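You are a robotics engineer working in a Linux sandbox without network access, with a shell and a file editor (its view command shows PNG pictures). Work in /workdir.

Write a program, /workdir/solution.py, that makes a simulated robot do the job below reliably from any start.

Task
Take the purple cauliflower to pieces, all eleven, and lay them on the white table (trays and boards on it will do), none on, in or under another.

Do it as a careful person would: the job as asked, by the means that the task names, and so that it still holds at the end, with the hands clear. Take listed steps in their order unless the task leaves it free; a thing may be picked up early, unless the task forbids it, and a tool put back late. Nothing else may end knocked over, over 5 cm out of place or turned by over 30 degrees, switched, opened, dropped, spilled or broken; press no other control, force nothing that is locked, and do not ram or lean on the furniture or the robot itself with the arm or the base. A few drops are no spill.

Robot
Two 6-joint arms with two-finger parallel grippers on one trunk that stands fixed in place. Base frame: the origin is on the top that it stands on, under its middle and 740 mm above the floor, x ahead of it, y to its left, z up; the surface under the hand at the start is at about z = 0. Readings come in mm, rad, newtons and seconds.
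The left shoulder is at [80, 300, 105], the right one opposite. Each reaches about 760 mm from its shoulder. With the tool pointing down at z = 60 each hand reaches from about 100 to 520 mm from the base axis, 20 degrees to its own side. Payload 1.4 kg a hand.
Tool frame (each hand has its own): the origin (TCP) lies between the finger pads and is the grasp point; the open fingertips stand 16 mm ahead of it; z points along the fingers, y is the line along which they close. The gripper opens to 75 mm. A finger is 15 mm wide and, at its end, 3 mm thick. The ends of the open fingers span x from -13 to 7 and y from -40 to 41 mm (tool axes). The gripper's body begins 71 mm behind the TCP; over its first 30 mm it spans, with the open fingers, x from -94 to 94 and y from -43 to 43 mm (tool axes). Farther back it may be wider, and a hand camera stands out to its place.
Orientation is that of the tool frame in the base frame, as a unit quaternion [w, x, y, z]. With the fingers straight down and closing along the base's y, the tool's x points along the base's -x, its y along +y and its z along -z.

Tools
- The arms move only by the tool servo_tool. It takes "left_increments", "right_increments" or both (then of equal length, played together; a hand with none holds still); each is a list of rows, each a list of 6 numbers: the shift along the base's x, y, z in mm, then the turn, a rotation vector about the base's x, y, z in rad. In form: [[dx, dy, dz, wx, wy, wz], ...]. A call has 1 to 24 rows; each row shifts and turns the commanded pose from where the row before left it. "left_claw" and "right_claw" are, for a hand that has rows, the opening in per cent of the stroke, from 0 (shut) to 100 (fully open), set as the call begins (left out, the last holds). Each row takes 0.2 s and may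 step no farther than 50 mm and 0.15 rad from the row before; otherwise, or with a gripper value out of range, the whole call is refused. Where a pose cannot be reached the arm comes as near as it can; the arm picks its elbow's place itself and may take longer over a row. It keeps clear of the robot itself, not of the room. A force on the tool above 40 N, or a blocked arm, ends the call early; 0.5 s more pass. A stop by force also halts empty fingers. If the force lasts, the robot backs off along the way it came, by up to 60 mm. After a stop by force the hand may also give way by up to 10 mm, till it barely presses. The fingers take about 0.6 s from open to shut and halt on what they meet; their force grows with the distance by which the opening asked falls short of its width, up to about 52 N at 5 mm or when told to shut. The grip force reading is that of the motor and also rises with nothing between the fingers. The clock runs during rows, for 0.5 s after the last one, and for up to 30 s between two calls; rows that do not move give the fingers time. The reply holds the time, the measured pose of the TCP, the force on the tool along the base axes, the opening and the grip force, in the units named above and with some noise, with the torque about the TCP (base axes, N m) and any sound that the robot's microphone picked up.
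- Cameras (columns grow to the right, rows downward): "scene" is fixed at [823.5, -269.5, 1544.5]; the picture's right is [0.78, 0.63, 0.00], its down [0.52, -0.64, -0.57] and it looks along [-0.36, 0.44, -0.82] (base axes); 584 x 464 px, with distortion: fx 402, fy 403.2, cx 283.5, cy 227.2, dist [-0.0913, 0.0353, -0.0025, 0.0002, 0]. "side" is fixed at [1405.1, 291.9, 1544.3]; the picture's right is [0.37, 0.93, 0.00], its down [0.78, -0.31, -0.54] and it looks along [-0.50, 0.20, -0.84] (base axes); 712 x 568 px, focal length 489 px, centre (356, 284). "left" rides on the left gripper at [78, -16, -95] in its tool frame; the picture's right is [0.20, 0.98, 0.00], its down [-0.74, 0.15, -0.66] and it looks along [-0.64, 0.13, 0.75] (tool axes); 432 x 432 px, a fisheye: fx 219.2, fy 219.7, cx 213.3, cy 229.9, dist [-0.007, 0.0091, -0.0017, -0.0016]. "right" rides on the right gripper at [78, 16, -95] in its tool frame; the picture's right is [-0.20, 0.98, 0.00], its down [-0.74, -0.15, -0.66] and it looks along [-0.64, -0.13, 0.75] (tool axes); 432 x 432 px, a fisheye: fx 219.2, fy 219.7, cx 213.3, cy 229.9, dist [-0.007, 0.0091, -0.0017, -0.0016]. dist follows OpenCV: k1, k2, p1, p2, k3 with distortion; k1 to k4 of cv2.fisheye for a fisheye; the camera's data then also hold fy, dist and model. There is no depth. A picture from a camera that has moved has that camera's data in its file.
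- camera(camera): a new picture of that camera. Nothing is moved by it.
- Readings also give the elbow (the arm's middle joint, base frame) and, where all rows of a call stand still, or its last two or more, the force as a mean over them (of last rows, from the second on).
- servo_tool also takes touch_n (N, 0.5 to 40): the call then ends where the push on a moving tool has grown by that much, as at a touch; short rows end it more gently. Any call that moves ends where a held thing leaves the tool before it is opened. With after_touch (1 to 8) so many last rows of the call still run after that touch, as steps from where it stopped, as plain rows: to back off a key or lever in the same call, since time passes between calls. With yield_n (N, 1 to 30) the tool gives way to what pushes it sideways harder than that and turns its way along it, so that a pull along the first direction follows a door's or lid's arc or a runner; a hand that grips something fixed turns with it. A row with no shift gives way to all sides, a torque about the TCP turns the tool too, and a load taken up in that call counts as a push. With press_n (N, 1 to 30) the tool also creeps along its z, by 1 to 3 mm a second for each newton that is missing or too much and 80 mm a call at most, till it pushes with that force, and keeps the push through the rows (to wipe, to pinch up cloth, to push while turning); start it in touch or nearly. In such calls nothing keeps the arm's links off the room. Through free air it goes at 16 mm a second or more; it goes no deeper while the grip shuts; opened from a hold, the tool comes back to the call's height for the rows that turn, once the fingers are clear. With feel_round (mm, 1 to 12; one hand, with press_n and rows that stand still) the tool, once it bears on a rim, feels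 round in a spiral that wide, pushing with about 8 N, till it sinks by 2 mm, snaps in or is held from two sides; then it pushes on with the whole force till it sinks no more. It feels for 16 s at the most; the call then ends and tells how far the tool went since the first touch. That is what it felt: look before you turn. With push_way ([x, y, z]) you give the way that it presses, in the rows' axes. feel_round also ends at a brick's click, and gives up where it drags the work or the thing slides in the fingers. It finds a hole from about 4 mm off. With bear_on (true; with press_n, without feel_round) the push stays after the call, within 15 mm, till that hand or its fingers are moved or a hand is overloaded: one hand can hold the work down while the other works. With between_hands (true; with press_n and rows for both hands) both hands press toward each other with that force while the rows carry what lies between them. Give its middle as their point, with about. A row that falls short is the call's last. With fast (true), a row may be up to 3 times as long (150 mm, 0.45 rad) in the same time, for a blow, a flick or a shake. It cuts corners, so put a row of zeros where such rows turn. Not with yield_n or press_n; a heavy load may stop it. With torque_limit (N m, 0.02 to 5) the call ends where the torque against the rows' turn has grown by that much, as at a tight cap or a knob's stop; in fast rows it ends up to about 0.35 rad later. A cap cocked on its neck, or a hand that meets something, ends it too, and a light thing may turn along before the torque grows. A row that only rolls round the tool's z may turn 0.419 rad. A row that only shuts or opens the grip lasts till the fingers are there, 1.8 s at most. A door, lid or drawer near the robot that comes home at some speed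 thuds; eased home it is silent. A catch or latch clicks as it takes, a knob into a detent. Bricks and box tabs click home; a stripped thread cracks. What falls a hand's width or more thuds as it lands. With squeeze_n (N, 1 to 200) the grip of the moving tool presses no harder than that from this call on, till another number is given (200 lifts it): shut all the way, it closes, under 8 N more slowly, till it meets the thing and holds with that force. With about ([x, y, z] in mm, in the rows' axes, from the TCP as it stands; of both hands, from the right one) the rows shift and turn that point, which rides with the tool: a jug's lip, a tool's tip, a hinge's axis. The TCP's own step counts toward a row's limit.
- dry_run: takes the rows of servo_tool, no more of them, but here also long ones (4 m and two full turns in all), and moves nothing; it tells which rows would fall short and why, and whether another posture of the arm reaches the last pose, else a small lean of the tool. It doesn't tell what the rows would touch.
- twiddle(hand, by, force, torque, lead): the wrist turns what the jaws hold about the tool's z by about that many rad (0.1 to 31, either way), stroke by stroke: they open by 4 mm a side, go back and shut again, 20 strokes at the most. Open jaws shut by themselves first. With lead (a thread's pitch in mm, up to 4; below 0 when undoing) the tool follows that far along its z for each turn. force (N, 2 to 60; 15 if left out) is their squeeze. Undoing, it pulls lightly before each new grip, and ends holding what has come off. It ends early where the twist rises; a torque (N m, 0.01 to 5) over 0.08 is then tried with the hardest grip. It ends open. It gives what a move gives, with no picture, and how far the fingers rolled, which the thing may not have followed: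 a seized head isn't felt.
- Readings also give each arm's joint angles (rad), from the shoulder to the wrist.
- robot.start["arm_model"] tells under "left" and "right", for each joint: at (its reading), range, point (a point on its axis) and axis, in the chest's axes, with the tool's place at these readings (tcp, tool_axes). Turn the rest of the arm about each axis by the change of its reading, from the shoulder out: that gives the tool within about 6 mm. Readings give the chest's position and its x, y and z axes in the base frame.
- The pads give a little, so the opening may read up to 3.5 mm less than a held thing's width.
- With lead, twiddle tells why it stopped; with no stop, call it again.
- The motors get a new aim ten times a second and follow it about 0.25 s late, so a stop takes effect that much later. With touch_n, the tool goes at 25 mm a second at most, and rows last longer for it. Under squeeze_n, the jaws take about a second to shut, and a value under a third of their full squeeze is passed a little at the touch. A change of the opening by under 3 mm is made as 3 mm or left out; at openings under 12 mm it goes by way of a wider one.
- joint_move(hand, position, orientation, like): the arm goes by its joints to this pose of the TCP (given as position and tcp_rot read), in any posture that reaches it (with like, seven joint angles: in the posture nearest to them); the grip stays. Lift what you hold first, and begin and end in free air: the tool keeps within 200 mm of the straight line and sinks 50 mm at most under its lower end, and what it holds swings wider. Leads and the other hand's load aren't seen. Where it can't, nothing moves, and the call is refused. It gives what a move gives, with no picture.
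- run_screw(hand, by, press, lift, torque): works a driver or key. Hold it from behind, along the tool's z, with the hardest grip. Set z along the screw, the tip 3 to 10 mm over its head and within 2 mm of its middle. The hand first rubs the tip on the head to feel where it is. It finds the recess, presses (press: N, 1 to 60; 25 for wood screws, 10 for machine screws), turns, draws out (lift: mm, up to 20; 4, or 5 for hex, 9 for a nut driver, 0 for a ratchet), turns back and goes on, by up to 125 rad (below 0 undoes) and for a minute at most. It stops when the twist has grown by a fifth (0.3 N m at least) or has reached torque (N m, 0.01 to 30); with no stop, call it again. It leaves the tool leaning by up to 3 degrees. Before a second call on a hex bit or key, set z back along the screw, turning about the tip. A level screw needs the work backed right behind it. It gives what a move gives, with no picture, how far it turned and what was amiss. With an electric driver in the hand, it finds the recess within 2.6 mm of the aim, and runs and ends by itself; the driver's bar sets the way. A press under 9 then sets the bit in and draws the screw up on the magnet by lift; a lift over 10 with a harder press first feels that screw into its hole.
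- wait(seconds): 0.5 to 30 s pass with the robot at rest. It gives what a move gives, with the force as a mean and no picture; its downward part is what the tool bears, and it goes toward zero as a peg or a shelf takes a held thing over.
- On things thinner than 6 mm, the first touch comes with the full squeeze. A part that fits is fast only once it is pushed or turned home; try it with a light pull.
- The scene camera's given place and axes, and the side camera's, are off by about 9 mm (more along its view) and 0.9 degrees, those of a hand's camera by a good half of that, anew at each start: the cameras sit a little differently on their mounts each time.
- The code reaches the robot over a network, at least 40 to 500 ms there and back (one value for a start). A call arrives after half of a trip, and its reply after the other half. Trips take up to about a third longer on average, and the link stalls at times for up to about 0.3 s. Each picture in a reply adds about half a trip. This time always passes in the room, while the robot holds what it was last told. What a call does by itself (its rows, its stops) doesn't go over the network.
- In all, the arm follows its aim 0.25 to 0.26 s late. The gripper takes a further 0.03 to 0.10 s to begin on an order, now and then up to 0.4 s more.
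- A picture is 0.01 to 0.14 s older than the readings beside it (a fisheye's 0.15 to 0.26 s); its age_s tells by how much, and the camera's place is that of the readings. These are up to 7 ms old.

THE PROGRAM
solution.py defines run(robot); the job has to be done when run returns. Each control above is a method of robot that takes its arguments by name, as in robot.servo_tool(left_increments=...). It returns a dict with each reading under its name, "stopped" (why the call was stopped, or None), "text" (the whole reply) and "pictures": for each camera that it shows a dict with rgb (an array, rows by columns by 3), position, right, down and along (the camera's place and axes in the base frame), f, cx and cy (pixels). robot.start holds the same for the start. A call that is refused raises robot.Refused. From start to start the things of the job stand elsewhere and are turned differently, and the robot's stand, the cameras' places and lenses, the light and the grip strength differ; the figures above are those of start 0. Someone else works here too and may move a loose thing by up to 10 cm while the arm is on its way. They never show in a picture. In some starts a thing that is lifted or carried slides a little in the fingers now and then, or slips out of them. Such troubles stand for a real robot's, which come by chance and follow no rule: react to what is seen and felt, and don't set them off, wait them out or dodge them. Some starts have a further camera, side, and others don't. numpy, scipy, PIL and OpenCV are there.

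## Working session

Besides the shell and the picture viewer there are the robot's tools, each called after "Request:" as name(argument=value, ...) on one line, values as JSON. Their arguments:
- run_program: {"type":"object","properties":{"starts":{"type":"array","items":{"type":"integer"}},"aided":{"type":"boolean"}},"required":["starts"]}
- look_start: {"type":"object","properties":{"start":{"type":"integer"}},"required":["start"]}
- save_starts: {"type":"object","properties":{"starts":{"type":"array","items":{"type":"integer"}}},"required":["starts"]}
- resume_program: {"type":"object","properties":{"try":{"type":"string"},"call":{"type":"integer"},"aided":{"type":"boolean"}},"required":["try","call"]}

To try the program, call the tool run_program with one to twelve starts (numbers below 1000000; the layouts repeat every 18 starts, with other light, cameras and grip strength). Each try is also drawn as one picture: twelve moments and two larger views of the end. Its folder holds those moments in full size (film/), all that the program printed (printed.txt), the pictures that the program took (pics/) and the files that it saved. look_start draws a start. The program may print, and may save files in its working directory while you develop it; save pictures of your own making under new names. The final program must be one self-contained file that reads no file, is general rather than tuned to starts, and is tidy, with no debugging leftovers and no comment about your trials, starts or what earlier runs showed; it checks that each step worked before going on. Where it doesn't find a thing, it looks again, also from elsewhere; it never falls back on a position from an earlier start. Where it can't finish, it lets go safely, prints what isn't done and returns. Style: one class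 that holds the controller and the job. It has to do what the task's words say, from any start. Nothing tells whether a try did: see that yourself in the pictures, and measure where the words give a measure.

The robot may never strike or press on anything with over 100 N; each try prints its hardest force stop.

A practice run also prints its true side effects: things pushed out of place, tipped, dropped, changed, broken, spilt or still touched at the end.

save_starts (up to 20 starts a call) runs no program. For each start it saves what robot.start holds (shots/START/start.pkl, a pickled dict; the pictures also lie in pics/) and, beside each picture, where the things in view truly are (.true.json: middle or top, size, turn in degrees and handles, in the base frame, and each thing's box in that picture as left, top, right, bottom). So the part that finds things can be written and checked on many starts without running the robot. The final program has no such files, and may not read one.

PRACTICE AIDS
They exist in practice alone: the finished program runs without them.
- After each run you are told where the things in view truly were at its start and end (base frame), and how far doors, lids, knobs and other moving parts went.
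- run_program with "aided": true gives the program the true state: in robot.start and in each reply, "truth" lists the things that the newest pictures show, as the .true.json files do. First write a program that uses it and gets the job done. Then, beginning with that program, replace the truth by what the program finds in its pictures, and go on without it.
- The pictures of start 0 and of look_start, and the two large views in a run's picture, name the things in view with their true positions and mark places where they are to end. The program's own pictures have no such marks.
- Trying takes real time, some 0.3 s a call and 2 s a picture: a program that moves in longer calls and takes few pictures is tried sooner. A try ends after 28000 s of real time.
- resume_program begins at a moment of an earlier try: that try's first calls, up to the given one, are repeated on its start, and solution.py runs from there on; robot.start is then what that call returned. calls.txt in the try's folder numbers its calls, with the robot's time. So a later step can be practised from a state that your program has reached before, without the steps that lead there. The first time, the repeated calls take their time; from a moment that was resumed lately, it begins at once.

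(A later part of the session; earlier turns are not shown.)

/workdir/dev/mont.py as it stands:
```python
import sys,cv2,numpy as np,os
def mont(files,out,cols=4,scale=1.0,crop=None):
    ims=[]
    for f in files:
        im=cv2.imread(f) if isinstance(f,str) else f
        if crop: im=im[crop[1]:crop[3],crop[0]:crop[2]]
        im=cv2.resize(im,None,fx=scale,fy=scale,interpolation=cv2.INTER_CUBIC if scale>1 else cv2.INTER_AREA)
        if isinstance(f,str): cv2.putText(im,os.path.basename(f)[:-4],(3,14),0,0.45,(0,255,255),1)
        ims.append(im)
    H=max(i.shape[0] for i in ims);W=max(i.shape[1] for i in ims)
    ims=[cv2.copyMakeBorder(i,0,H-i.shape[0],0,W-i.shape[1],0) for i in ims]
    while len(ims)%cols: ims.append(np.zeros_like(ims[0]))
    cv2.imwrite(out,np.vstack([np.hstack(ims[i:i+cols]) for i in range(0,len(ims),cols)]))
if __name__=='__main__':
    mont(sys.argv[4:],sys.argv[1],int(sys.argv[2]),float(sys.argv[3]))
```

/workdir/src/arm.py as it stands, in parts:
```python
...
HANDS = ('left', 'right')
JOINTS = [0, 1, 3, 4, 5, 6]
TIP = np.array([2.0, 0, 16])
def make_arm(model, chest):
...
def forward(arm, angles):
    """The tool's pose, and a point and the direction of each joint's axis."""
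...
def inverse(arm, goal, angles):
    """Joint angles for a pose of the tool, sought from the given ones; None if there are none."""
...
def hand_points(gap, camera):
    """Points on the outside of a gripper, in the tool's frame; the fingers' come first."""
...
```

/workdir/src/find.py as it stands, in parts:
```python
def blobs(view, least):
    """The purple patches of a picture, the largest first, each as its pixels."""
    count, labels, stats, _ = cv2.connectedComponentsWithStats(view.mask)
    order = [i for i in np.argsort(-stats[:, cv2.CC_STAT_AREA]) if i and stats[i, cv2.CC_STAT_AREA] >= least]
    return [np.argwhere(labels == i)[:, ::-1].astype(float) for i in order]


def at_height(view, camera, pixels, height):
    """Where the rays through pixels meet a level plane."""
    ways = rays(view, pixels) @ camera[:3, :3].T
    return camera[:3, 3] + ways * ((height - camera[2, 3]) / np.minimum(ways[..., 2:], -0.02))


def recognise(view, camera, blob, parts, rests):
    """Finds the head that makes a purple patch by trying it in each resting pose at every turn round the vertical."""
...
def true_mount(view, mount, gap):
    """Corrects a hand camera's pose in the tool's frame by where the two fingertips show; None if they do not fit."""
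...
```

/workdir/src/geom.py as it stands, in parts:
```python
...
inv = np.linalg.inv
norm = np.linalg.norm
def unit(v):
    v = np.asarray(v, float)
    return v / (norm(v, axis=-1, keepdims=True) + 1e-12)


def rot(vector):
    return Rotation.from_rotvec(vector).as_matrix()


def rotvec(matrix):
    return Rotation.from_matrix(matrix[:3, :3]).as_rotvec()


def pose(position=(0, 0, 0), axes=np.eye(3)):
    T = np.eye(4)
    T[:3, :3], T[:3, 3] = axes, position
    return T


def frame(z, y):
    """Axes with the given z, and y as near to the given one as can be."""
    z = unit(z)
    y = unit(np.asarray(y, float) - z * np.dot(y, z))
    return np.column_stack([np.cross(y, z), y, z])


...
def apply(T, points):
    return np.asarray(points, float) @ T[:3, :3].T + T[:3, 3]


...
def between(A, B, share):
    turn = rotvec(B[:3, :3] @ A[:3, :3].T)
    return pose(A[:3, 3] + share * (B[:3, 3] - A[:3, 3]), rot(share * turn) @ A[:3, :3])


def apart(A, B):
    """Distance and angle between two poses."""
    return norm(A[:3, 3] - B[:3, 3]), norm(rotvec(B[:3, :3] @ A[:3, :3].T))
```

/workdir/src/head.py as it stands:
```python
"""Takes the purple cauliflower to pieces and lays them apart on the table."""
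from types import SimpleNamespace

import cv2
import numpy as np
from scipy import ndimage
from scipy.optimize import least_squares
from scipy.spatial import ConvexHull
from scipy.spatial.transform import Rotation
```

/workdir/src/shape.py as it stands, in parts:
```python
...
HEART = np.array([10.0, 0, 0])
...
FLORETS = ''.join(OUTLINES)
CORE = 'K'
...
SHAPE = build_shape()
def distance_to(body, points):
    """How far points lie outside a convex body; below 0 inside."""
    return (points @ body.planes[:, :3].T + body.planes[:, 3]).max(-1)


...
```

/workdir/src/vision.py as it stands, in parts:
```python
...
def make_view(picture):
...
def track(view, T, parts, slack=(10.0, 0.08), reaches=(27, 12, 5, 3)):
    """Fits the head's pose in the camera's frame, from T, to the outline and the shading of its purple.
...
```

```bash
cd /workdir; cat > src/ctl.py <<'E'


# ---------------------------------------------------------------- the controller and the job

class Trouble(Exception):
    """A step did not work."""


class Cook:
    """Drives both arms and does the job."""

    def __init__(self, robot):
        self.robot = robot
        self.now = dict(robot.start)
        self.random = np.random.default_rng(0)
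        chest = pose(self.now['chest position'], np.array(self.now['chest axes']).T)
        self.arm = {hand: make_arm(self.now['arm_model'][hand], chest) for hand in HANDS}
        self.aim = {hand: self.tool(hand) for hand in HANDS}
        self.nominal = {hand: inv(self.tool(hand)) @ make_view(self.now['pictures'][hand]).pose for hand in HANDS}
        self.mount = dict(self.nominal)
        self.mounts = {hand: [] for hand in HANDS}
        self.parts = FLORETS + CORE
        self.head = {}  # the head's pose by each arm's own readings
        self.pops = 0

    # -- readings

    def tool(self, hand):
        w, x, y, z = self.now[hand + '_tcp_rot']
        return pose(self.now[hand + '_position'], Rotation.from_quat([x, y, z, w]).as_matrix())

    def angles(self, hand):
        return np.array(self.now[hand + '_joint angles'])[JOINTS]

    def gap(self, hand):
        return self.now[hand + '_finger_gap']

    def force(self, hand):
        return np.array(self.now.get(hand + '_mean force', self.now[hand + '_contact_force']))

    def call(self, control, **arguments):
        reply = getattr(self.robot, control)(**arguments)
        if control == 'servo_tool':
            self.now = {key: value for key, value in self.now.items() if 'mean' not in key}
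        self.now.update(reply)
        self.pops += reply['text'].count('pop')
        return reply

    # -- moving

    def play(self, paths, rest=0, **options):
        """Takes hands through lists of poses, together. False if the move was stopped."""
        length = max(map(len, paths.values()))
        paths = {hand: [self.aim[hand]] + list(path) + [path[-1]] * (length - len(path) + rest)
                 for hand, path in paths.items()}
        rows = {hand: [] for hand in paths}
        for i in range(length + rest):
            count = int(max(max(np.array(apart(*path[i:i + 2])) / [48, 0.145]) for path in paths.values())) + 1
            for hand, path in paths.items():
                A, B = path[i:i + 2]
                rows[hand] += [(np.r_[B[:3, 3] - A[:3, 3], rotvec(B[:3, :3] @ A[:3, :3].T)] / count).tolist()] * count
        for first in range(0, max(map(len, rows.values())), 24):
            chunk = {hand + '_increments': rows[hand][first:first + 24] for hand in paths}
            if self.call('servo_tool', **chunk, **options)['stopped']:
                self.aim.update({hand: self.tool(hand) for hand in paths})
                return False
        self.aim.update({hand: path[-1] for hand, path in paths.items()})
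        return True

    def line(self, hand, goal, step=20, rest=1, **options):
        distance, angle = apart(self.aim[hand], goal)
        count = int(max(distance / step, angle / 0.12)) + 1
        return self.play({hand: [between(self.aim[hand], goal, (i + 1) / count) for i in range(count)]}, rest, **options)

    def offset(self, hand, goal):
        """The aim that would bring the tool from where it is to a goal, the sag staying as it is."""
        now, aim = self.tool(hand), self.aim[hand]
        return pose(aim[:3, 3] + goal[:3, 3] - now[:3, 3], goal[:3, :3] @ now[:3, :3].T @ aim[:3, :3])

    def settle(self, hand, goal, within_mm=1.0, tries=4, **options):
        for _ in range(tries):
            distance, angle = apart(self.tool(hand), goal)
            if distance < within_mm and angle < 0.02:
                break
            self.line(hand, between(self.aim[hand], self.offset(hand, goal), 0.9), 8, **options)

    def jaws(self, hand, gap, rows=4, **options):
        return self.play({hand: [self.aim[hand]] * rows}, **{hand + '_claw': float(np.clip(gap / 0.75, 0, 100))}, **options)

    def body(self, hand, angles, gap=75):
        """Points on a hand, and the middle line of its arm."""
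        T, joints, _ = forward(self.arm[hand], angles)
        links = np.vstack([np.linspace(a, b, 6) for a, b in zip(joints[1:], joints[2:])])
        return apply(T, hand_points(gap, self.nominal[hand][:3, 3])), links

    def clearance(self, hand, angles, others, gap=75, floor=0):
        """The least room between an arm in a posture and the table, the robot itself and the head."""
        points, links = self.body(hand, angles, gap)
        shoulder = self.arm[hand].points[0]
        room = [points[:, 2].min() - floor, links[6:, 2].min() - 58,
                norm(points[:, :2] - [10, 0], axis=1).min() - 60, norm(links[:, :2] - [10, 0], axis=1).min() - 100,
                norm(points - np.c_[np.tile(shoulder[:2], (len(points), 1)), points[:, 2].clip(0, 130)], axis=1).min() - 75,
                cdist(points, links[:8]).min() - 50, cdist(points, others[0]).min() - 22, cdist(links, others[1]).min() - 90,
                cdist(points, others[1]).min() - 50, cdist(links, others[0]).min() - 50]
        if self.head:
            local = apply(inv(self.head.get(hand, next(iter(self.head.values())))), points)
            near = local[norm(local - HEART, axis=1) < 130]
            room += [distance_to(SHAPE.bodies[name], near).min(initial=99) for name in self.parts]
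        return min(room)

    def others(self, hand):
        other = HANDS[hand == 'left']
        return self.body(other, self.angles(other), self.gap(other))

    def solve(self, hand, goal):
        """Joint angles for a pose of the tool; None if it is out of reach."""
        arm = self.arm[hand]
        for seed in (self.angles(hand), arm.home, arm.home + 1.6 * np.eye(6)[5], arm.home - 1.6 * np.eye(6)[5]):
            angles = inverse(arm, goal, seed)
            if angles is not None:
                return angles
        return None

    def travel(self, hand, goal, **options):
        """Takes a hand to a pose through free air, by its joints."""
        arm, others = self.arm[hand], self.others(hand)
        first = inverse(arm, self.aim[hand], self.angles(hand))
        first, last = self.angles(hand) if first is None else first, self.solve(hand, goal)
        if last is None:
            raise Trouble('a pose is out of reach')

        def steps(way, size):
            return np.vstack([np.linspace(a, b, int(np.abs(b - a).max() / size) + 2)[1:] for a, b in zip(way, way[1:])])

        def room(angles):
            return self.clearance(hand, angles, others, floor=55)

        ends = room(first), room(last)
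        for attempt in range(200):
            via = (first + last) / 2 + self.random.normal(0, min(0.1 + attempt / 100, 0.6), 6) * (attempt > 0)
            way = steps([first, np.clip(via, arm.limits[0] + 0.03, arm.limits[1] - 0.03), last], 0.075)
            if all(room(angles) > min(15, *[end - 3 + 40 * norm(angles - at) for end, at in zip(ends, (first, last))])
                   for angles in way):
                if not self.play({hand: [forward(arm, angles)[0] for angles in way[:-1]] + [goal]}, 2, **options):
                    raise Trouble('the arm was stopped on its way')
                return
        raise Trouble('no free way')

    # -- seeing

    def picture(self, hand):
        """A new picture from a hand, and the pose of its camera."""
        view = make_view(self.call('camera', camera=hand)['pictures'][hand])
        if self.gap(hand) > 70 and len(self.mounts[hand]) < 3:
            mount = true_mount(view, self.nominal[hand], self.gap(hand))
            if mount is not None:
                self.mounts[hand].append(mount)
                self.mount[hand] = min(self.mounts[hand][::-1], key=lambda a: sum(apart(a, b)[0] for b in self.mounts[hand]))
        return view, view.pose @ inv(self.nominal[hand]) @ self.mount[hand]

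    def eye_pose(self, hand, target, distance):
        """A free pose from which a hand's camera looks down at a point."""
        others, choices = self.others(hand), []
        toward = unit((target - self.arm[hand].points[0]) * [1, 1, 0])
        for swing in np.radians([0, 30, -30, 60, -60]):
            for lean in np.radians([25, 10, 40, 55]):
                ahead = rot(swing * Z) @ toward
                along = np.sin(lean) * ahead - np.cos(lean) * Z
                axes = frame(along, -ahead)
                goal = pose(target - distance * along, axes @ rot(-0.3 * X)) @ inv(self.nominal[hand])
                angles = inverse(self.arm[hand], goal, self.arm[hand].home)
                if angles is not None:
                    choices.append((min(self.clearance(hand, angles, others, floor=55), 25), goal))
                    if choices[-1][0] == 25:
                        return goal
        if not choices or max(room for room, _ in choices) < 5:
            raise Trouble('no place to look from')
        return max(choices, key=lambda choice: choice[0])[1]

    def follow(self, hand, slack=(10.0, 0.08)):
        """Looks at the head where it is expected and notes where it is. False if it is not seen there."""
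        view, camera = self.picture(hand)
        T, agreement, _ = track(view, inv(camera) @ self.head[hand], self.parts, slack)
        if agreement > 0.3:
            self.head[hand] = camera @ T
        self.seen = view, T, agreement
        return agreement > 0.3
E
sed -i 's/^from scipy.spatial import ConvexHull/from scipy.spatial import ConvexHull\nfrom scipy.spatial.distance import cdist/' src/head.py
cat > dev/x.py <<'E'
import pickle
np.set_printoptions(suppress=True,precision=1,linewidth=200)
def Mtruth(r):
    c=[t for t in r['truth'] if t['name']=='purple cauliflower'][0];return pose(c['centre'],rot(np.radians(c['yaw'])*Z))@pose([0,19.5,-19.5])
def sounds(r): return ' '.join(l for l in r['text'].split('\n') if not l.startswith(('left','right','chest','time')))[:70]
class Dev(Cook):
    def __init__(s,robot,state=None):
        s.n=0
        if state:
            s.__dict__.update(pickle.load(open('/workdir/dev/%s.pkl'%state,'rb')));s.robot=robot;s.now.update(robot.start)
        else: Cook.__init__(s,robot)
    def call(s,control,**a):
        s.n+=1;r=Cook.call(s,control,**a)
        if r.get('stopped'): print('STOP',r['stopped'][:90])
        return r
    def keep(s,name):
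        pickle.dump({k:v for k,v in s.__dict__.items() if k not in('robot','seen')},open('/workdir/dev/%s.pkl'%name,'wb'));print('KEEP',name,'call',s.n)
    def st(s,tag,h,see=True):
        snd=sounds(s.now)
        if see: s.follow(h)
        T=inv(s.head[h])@s.tool(h);gp=s.gap(h);Rm=s.head[h][:3,:3].T
        print(tag,'tips',apply(T,TIP-Y*(gp/2+1.5)),apply(T,TIP+Y*(gp/2+1.5)),'z',T[:3,2].round(2).tolist(),'g%.1f/%.0f'%(gp,s.now[h+'_gripper_force']),'F',(Rm@s.force(h)).round(),'a%.2f'%s.seen[2] if see else '',snd)
E
cat > dev/b.sh <<'E'
#!/bin/bash
cd /workdir/src; cat head.py tables.py geom.py shape.py vision.py find.py arm.py ctl.py > ../solution.py; cd ../dev; cat x.py "$@" >> ../solution.py
E
chmod +x dev/b.sh
cat > dev/f1.py <<'E'
def run(robot):
    g=Dev(robot);M=Mtruth(robot.start);h='left' if M[1,3]>-60 else 'right'
    g.travel(h,g.eye_pose(h,np.array([280,0,0.]),330))
    v,cam=g.picture(h);b=blobs(v,150);c=at_height(v,cam,b[0].mean(0),55);print(len(b),c,M[:3,3])
    g.travel(h,g.eye_pose(h,c,210))
    v,cam=g.picture(h);b=blobs(v,150);T,a,n=recognise(v,cam,b[0],g.parts,[pose([0,0,12])]);g.head[h]=cam@T;print(a,n,(inv(M)@cam@T)[:3,3],np.degrees(rotvec(inv(M)@cam@T)),[m[:3,3] for m in g.mounts[h]])
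    g.keep('w%d'%round(M[0,3]))
    print('\n'*2500)
E
dev/b.sh f1.py
```

```text
(no output)
```

Request:
run_program(starts=[0,2], aided=true)

```text
start 0: the program ran to its end; ended at 19 s after 7 calls; force stops 0; side effects: none; picture: runs/057_start0/film.png
truly, at the start (base frame, mm): white table top [468.0, -45.0, 0.0], turned 0.0 degrees; purple cauliflower middle [436.0, 103.0, 31.0], turned 4.0 degrees; purple floret middle [498.0, 108.0, 30.0], turned 4.0 degrees; purple floret middle [487.0, 105.0, 55.0], turned 4.0 degrees; purple floret middle [488.0, 82.0, 33.0], turned 4.0 degrees; purple floret middle [461.0, 104.0, 71.0], turned 4.0 degrees; purple floret middle [467.0, 81.0, 56.0], turned 4.0 degrees; purple floret middle [464.0, 65.0, 32.0], turned 4.0 degrees; purple floret middle [435.0, 95.0, 67.0], turned 4.0 degrees; purple floret middle [438.0, 69.0, 38.0], turned 4.0 degrees; purple floret middle [417.0, 98.0, 55.0], turned 4.0 degrees; purple floret middle [419.0, 80.0, 35.0], turned 4.0 degrees; yellow parts board middle [458.0, 87.0, 6.0], turned -176.0 degrees
truly, at the end (base frame, mm): white table top [468.0, -45.0, 0.0], turned 0.0 degrees; purple cauliflower middle [436.0, 103.0, 31.0], turned 4.0 degrees; purple floret middle [498.0, 108.0, 30.0], turned 4.0 degrees; purple floret middle [487.0, 105.0, 55.0], turned 4.0 degrees; purple floret middle [488.0, 82.0, 33.0], turned 4.0 degrees; purple floret middle [461.0, 104.0, 71.0], turned 4.0 degrees; purple floret middle [467.0, 81.0, 56.0], turned 4.0 degrees; purple floret middle [464.0, 65.0, 32.0], turned 4.0 degrees; purple floret middle [435.0, 95.0, 67.0], turned 4.0 degrees; purple floret middle [438.0, 69.0, 38.0], turned 4.0 degrees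; purple floret middle [417.0, 98.0, 55.0], turned 4.0 degrees; purple floret middle [419.0, 80.0, 35.0], turned 4.0 degrees; yellow parts board middle [458.0, 87.0, 6.0], turned -176.0 degrees

start 2: the program ran to its end; ended at 9 s after 5 calls; force stops 0; side effects: none; picture: runs/057_start2/film.png
truly, at the start (base frame, mm): white table top [345.0, -31.0, 0.0], turned 90.0 degrees; purple cauliflower middle [202.0, -36.0, 31.0], turned 114.0 degrees; purple floret middle [177.0, 21.0, 30.0], turned 114.0 degrees; purple floret middle [183.0, 11.0, 55.0], turned 114.0 degrees; purple floret middle [193.0, -13.0, 71.0], turned 114.0 degrees; purple floret middle [213.0, 0.0, 56.0], turned 114.0 degrees; purple floret middle [228.0, 3.0, 32.0], turned 114.0 degrees; purple floret middle [210.0, -35.0, 67.0], turned 114.0 degrees; purple floret middle [234.0, -23.0, 38.0], turned 114.0 degrees; purple floret middle [213.0, -52.0, 55.0], turned 114.0 degrees; purple floret middle [231.0, -44.0, 35.0], turned 114.0 degrees; yellow parts board middle [210.0, -9.0, 6.0], turned -66.0 degrees; crank knob middle [305.0, -250.0, -222.0], turned 90.0 degrees; grinding ring middle [310.0, 195.0, -231.0], turned -90.0 degrees; green hopper middle [395.0, -140.0, -220.0], turned -90.0 degrees; bearing wheel middle [220.0, 195.0, -233.0], turned -90.0 degrees
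truly, at the end (base frame, mm): white table top [345.0, -31.0, 0.0], turned 90.0 degrees; purple cauliflower middle [202.0, -36.0, 31.0], turned 114.0 degrees; purple floret middle [177.0, 21.0, 30.0], turned 114.0 degrees; purple floret middle [183.0, 11.0, 55.0], turned 114.0 degrees; purple floret middle [204.0, 20.0, 33.0], turned 114.0 degrees; purple floret middle [193.0, -13.0, 71.0], turned 114.0 degrees; purple floret middle [213.0, 0.0, 56.0], turned 114.0 degrees; purple floret middle [228.0, 3.0, 32.0], turned 114.0 degrees; purple floret middle [210.0, -35.0, 67.0], turned 114.0 degrees; purple floret middle [234.0, -23.0, 38.0], turned 114.0 degrees; purple floret middle [213.0, -52.0, 55.0], turned 114.0 degrees; purple floret middle [231.0, -44.0, 35.0], turned 114.0 degrees; yellow parts board middle [210.0, -9.0, 6.0], turned -66.0 degrees; catch drawer middle [235.0, 30.0, -222.0], turned -90.0 degrees; crank knob middle [305.0, -250.0, -222.0], turned 90.0 degrees; bearing wheel middle [220.0, 195.0, -233.0], turned -90.0 degrees
```

```bash
cd /workdir; cat > dev/pr.sh <<'E'
#!/bin/bash
n=$(ls /workdir/runs | sort | tail -1 | cut -d_ -f1); [ -n "$1" ] && n=$1
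for d in /workdir/runs/${n}_*; do basename $d; grep -v '^$' $d/printed.txt | cut -c1-${2:-230}; done
E
dev/pr.sh; python3 dev/mont.py tmp/m.png 4 0.8 runs/057_*/pics/*t.png
```

```text
057_start0
1 [433.8  89.3  55. ] [434.6 122.5  11.5]
0.7463064193725586 7375 [ 5.9 -3.4  0.8] [-1.5 -0.5 -0.4] [array([  85.5,  -14.5, -100.2])]
KEEP w435 call 7
057_start2
1 [193.2 -11.1  55. ] [184.2 -43.9  11.5]
0.7593857645988464 8279 [5.6 5.8 0.6] [ 3.8 -0.8 -1.1] [array([  78.5,  -18.3, -102.1]), array([  78.3,  -18.3, -101.9])]
KEEP w184 call 5
```

View /workdir/tmp/m.png

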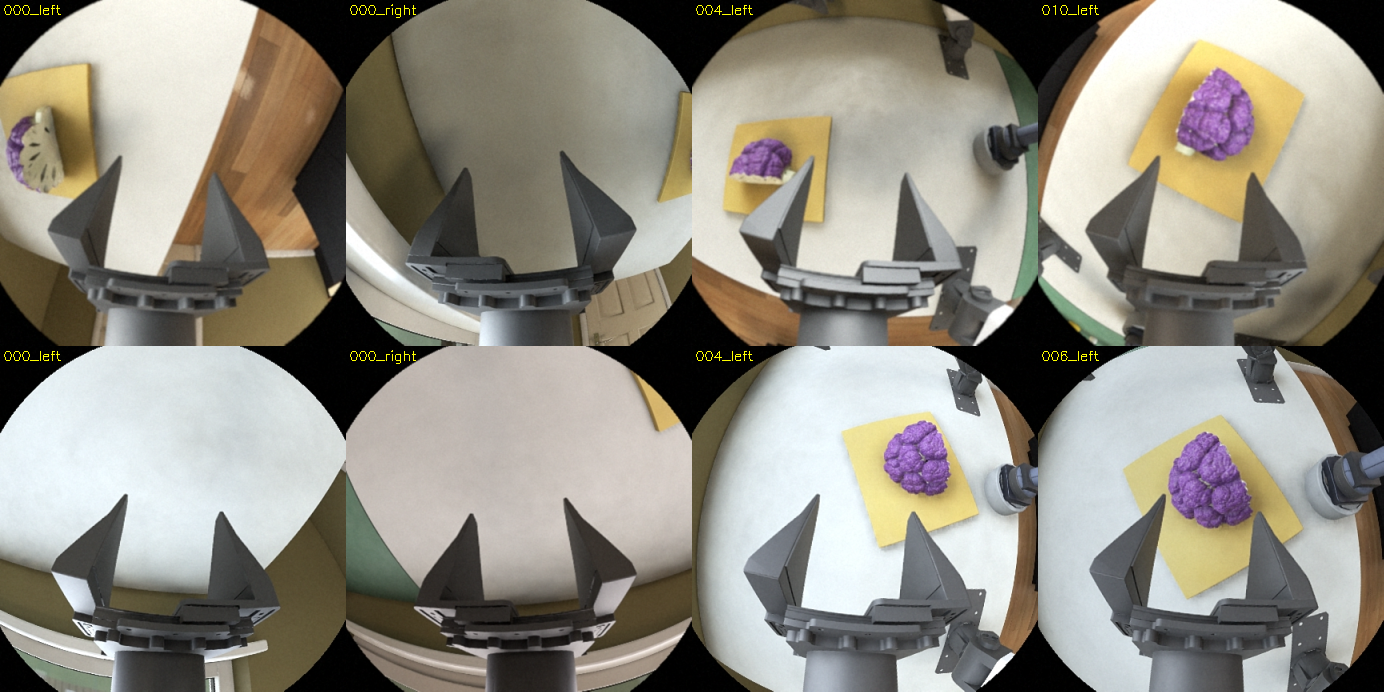

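```bash
cd /workdir; ls; ls src dev | head -120; wc -l src/*; cat dev/b.sh; cat src/head.py src/geom.py src/shape.py
```

```text
dev
pics
runs
shots
solution.py
src
start0
tmp
dev:
an1.py
an2.py
an3.py
an4.py
an5.py
an6.py
b.sh
base.py
build.sh
cells.pkl
dome.pkl
e1.py
e10.py
e11.py
e12.py
e13.py
e14.py
e15.py
e16.py
e17.py
e18.py
e19.py
e2.py
e20.py
e21.py
e22.py
e23.py
e24.py
e25.py
e26.py
e27.py
e28.py
e29.py
e3.py
e30.py
e31.py
e4.py
e5.py
e6.py
e7.py
e8.py
e9.py
f1.py
fake.py
geo.py
hull.pkl
hull.py
kin.py
lastpics.sh
lib.py
lib2.py
load.py
mktab.py
mktab2.py
model.py
mont.py
pr.sh
s12_J.pkl
s2_A.pkl
s2_A2.pkl
s2_B.pkl
s2_DE.pkl
s2_Drim.pkl
s2_hold.pkl
s2_noB.pkl
s2_over.pkl
s2_over2.pkl
s2_pop.pkl
s2_pry.pkl
s_B.pkl
s_B2.pkl
s_B8.pkl
s_D.pkl
s_hold.pkl
s_hold7.pkl
st1.py
st2.py
st3.py
st4.py
stereo.pkl
t1.py
t2.py
tab.pkl
views4.pkl
views_all.pkl
vis.py
w184.pkl
w435.pkl
x.py

src:
arm.py
ctl.py
find.py
geom.py
head.py
shape.py
tables.py
vision.py
   64 src/arm.py
  187 src/ctl.py
   75 src/find.py
   58 src/geom.py
   11 src/head.py
   84 src/shape.py
   99 src/tables.py
  152 src/vision.py
  730 total
#!/bin/bash
cd /workdir/src; cat head.py tables.py geom.py shape.py vision.py find.py arm.py ctl.py > ../solution.py; cd ../dev; cat x.py "$@" >> ../solution.py
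"""Takes the purple cauliflower to pieces and lays them apart on the table."""
from types import SimpleNamespace

import cv2
import numpy as np
from scipy import ndimage
from scipy.optimize import least_squares
from scipy.spatial import ConvexHull
from scipy.spatial.distance import cdist
from scipy.spatial.transform import Rotation



# ---------------------------------------------------------------- geometry

X, Y, Z = np.eye(3)
inv = np.linalg.inv
norm = np.linalg.norm


def unit(v):
    v = np.asarray(v, float)
    return v / (norm(v, axis=-1, keepdims=True) + 1e-12)


def rot(vector):
    return Rotation.from_rotvec(vector).as_matrix()


def rotvec(matrix):
    return Rotation.from_matrix(matrix[:3, :3]).as_rotvec()


def pose(position=(0, 0, 0), axes=np.eye(3)):
    T = np.eye(4)
    T[:3, :3], T[:3, 3] = axes, position
    return T


def frame(z, y):
    """Axes with the given z, and y as near to the given one as can be."""
    z = unit(z)
    y = unit(np.asarray(y, float) - z * np.dot(y, z))
    return np.column_stack([np.cross(y, z), y, z])


def square(axes):
    u, _, v = np.linalg.svd(np.asarray(axes, float))
    return u @ v


def apply(T, points):
    return np.asarray(points, float) @ T[:3, :3].T + T[:3, 3]


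def about(point, turn):
    """The motion that turns round a point by a rotation vector."""
    R = rot(turn)
    return pose(point - R @ point, R)


def between(A, B, share):
    turn = rotvec(B[:3, :3] @ A[:3, :3].T)
    return pose(A[:3, 3] + share * (B[:3, 3] - A[:3, 3]), rot(share * turn) @ A[:3, :3])


def apart(A, B):
    """Distance and angle between two poses."""
    return norm(A[:3, 3] - B[:3, 3]), norm(rotvec(B[:3, :3] @ A[:3, :3].T))


# ---------------------------------------------------------------- the cauliflower's shape
# Its frame: x from the stem to the tip along the edge where the two cut faces meet, z up the upright cut face, and the
# florets on the side of -y. Each floret is a cone from the heart, cut off at its root.

HEART = np.array([10.0, 0, 0])
ROOT = 35.5
CORNERS = dict(
    tip=(0, 45), AB=(31, 90), BD=(61.3, 90), DG=(95.2, 90), GI=(112.2, 90), Is=(142, 90),
    AC=(30.7, 0), CF=(63.4, 0), FH=(95.2, 0), HJ=(114.5, 0), Js=(142, 0), IJ=(141, 46.6),
    ABC=(37.5, 45), BCE=(55.5, 44.1), BDE=(65.2, 60.6), CEF=(64.9, 28.8), DEG=(85.9, 59.1), EFH=(84.5, 32.5),
    EGH=(95.1, 46.5), GHIJ=(111.6, 45.8))
OUTLINES = dict(
    A='tip AB ABC AC', B='AB BD BDE BCE ABC', C='AC CF CEF BCE ABC', D='BD DG DEG BDE', E='BCE BDE DEG EGH EFH CEF',
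    F='CF FH EFH CEF', G='DG GI GHIJ EGH DEG', H='FH HJ GHIJ EGH EFH', I='GI Is IJ GHIJ', J='HJ Js IJ GHIJ')
FLORETS = ''.join(OUTLINES)
CORE = 'K'


def direction(polar, round_x):
    a, b = np.radians(polar), np.radians(round_x)
    return np.stack([np.cos(a), -np.sin(a) * np.cos(b), np.sin(a) * np.sin(b)], -1)


def corner(name):
    return direction(*CORNERS[name])


def convex(points):
    """A convex body by its outermost points in evenly spread directions."""
    i = np.arange(150) + 0.5
    ways = direction(np.degrees(np.arccos(1 - i / 75)), i * 137.508)
    points = points[np.unique((points @ ways.T).argmax(0))]
    return SimpleNamespace(points=points, planes=ConvexHull(points).equations, middle=points.mean(0))


def build_shape():
    radius = np.array([[int(row[i:i + 2]) for i in range(0, len(row), 2)] for row in RADIUS.split()], float)
    shade = np.array([[-1 if c == '.' else int(c) for c in row] for row in SHADE.split()])
    rows, columns = np.indices((shade.shape[0] + 1, shade.shape[1] + 1))
    radius = ndimage.map_coordinates(radius, [rows / 2, columns / 2], order=3, mode='nearest')
    ways = direction(columns * 1.5, 90 - rows * 1.5)
    nodes = HEART + ways * radius[..., None]
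    smooth = ways * ndimage.gaussian_filter(radius, 1.2)[..., None]
    normals = unit(np.cross(np.gradient(smooth, axis=1), np.gradient(smooth, axis=0)))
    normals *= np.sign((normals * ways).sum(-1, keepdims=True))
    index = rows * rows.shape[1] + columns
    quads = np.stack([index[:-1, :-1], index[:-1, 1:], index[1:, 1:], index[1:, :-1]], -1).reshape(-1, 4)
    nodes = nodes.reshape(-1, 3)
    cells, normals = nodes[quads].mean(1), unit(normals.reshape(-1, 3)[quads].mean(1))
    depth, axis, roots = [], {}, {}
    for name, outline in OUTLINES.items():
        ring = np.array([corner(c) for c in outline.split()])
        walls = unit(np.cross(ring, np.roll(ring, 1, 0)))
        depth.append((unit(cells - HEART) @ walls.T * np.sign(walls @ ring.mean(0))).min(1))
        axis[name] = unit(np.average(unit(cells - HEART), 0, (depth[-1] > 0) * norm(cells[:, 1:], axis=1)))
        roots[name] = HEART + ring * (ROOT / (ring @ axis[name]))[:, None]
    owner = np.array(list(FLORETS))[np.argmax(depth, 0)]
    bodies = {name: convex(np.vstack([cells[(owner == name) & (np.max(depth, 0) > 0)], roots[name]]))
              for name in FLORETS}
    stem = np.vstack([-46 * X + 23 * direction(np.full(5, 90), np.linspace(0, 90, 5)), -46 * X])
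    bodies[CORE] = convex(np.vstack([stem, *roots.values()]))
    purple = shade.ravel() >= 0
    return SimpleNamespace(nodes=nodes, quads=quads[purple], cells=cells[purple], normals=normals[purple],
                           shade=0.1 * shade.ravel()[purple], owner=owner[purple], axis=axis, bodies=bodies)


SHAPE = build_shape()


def distance_to(body, points):
    """How far points lie outside a convex body; below 0 inside."""
    return (points @ body.planes[:, :3].T + body.planes[:, 3]).max(-1)


def hidden_by(body, points, eye):
    """Which points have the body between them and the eye."""
    at_point = points @ body.planes[:, :3].T + body.planes[:, 3] + 1.0
    at_eye = body.planes[:, :3] @ eye + body.planes[:, 3] + 1.0
    share = at_point / (at_point - at_eye + 1e-9)
    enter = np.where(at_point > at_eye, share, 0).max(1)
    leave = np.where(at_point > at_eye, 1, share).min(1)
    return enter < leave
```

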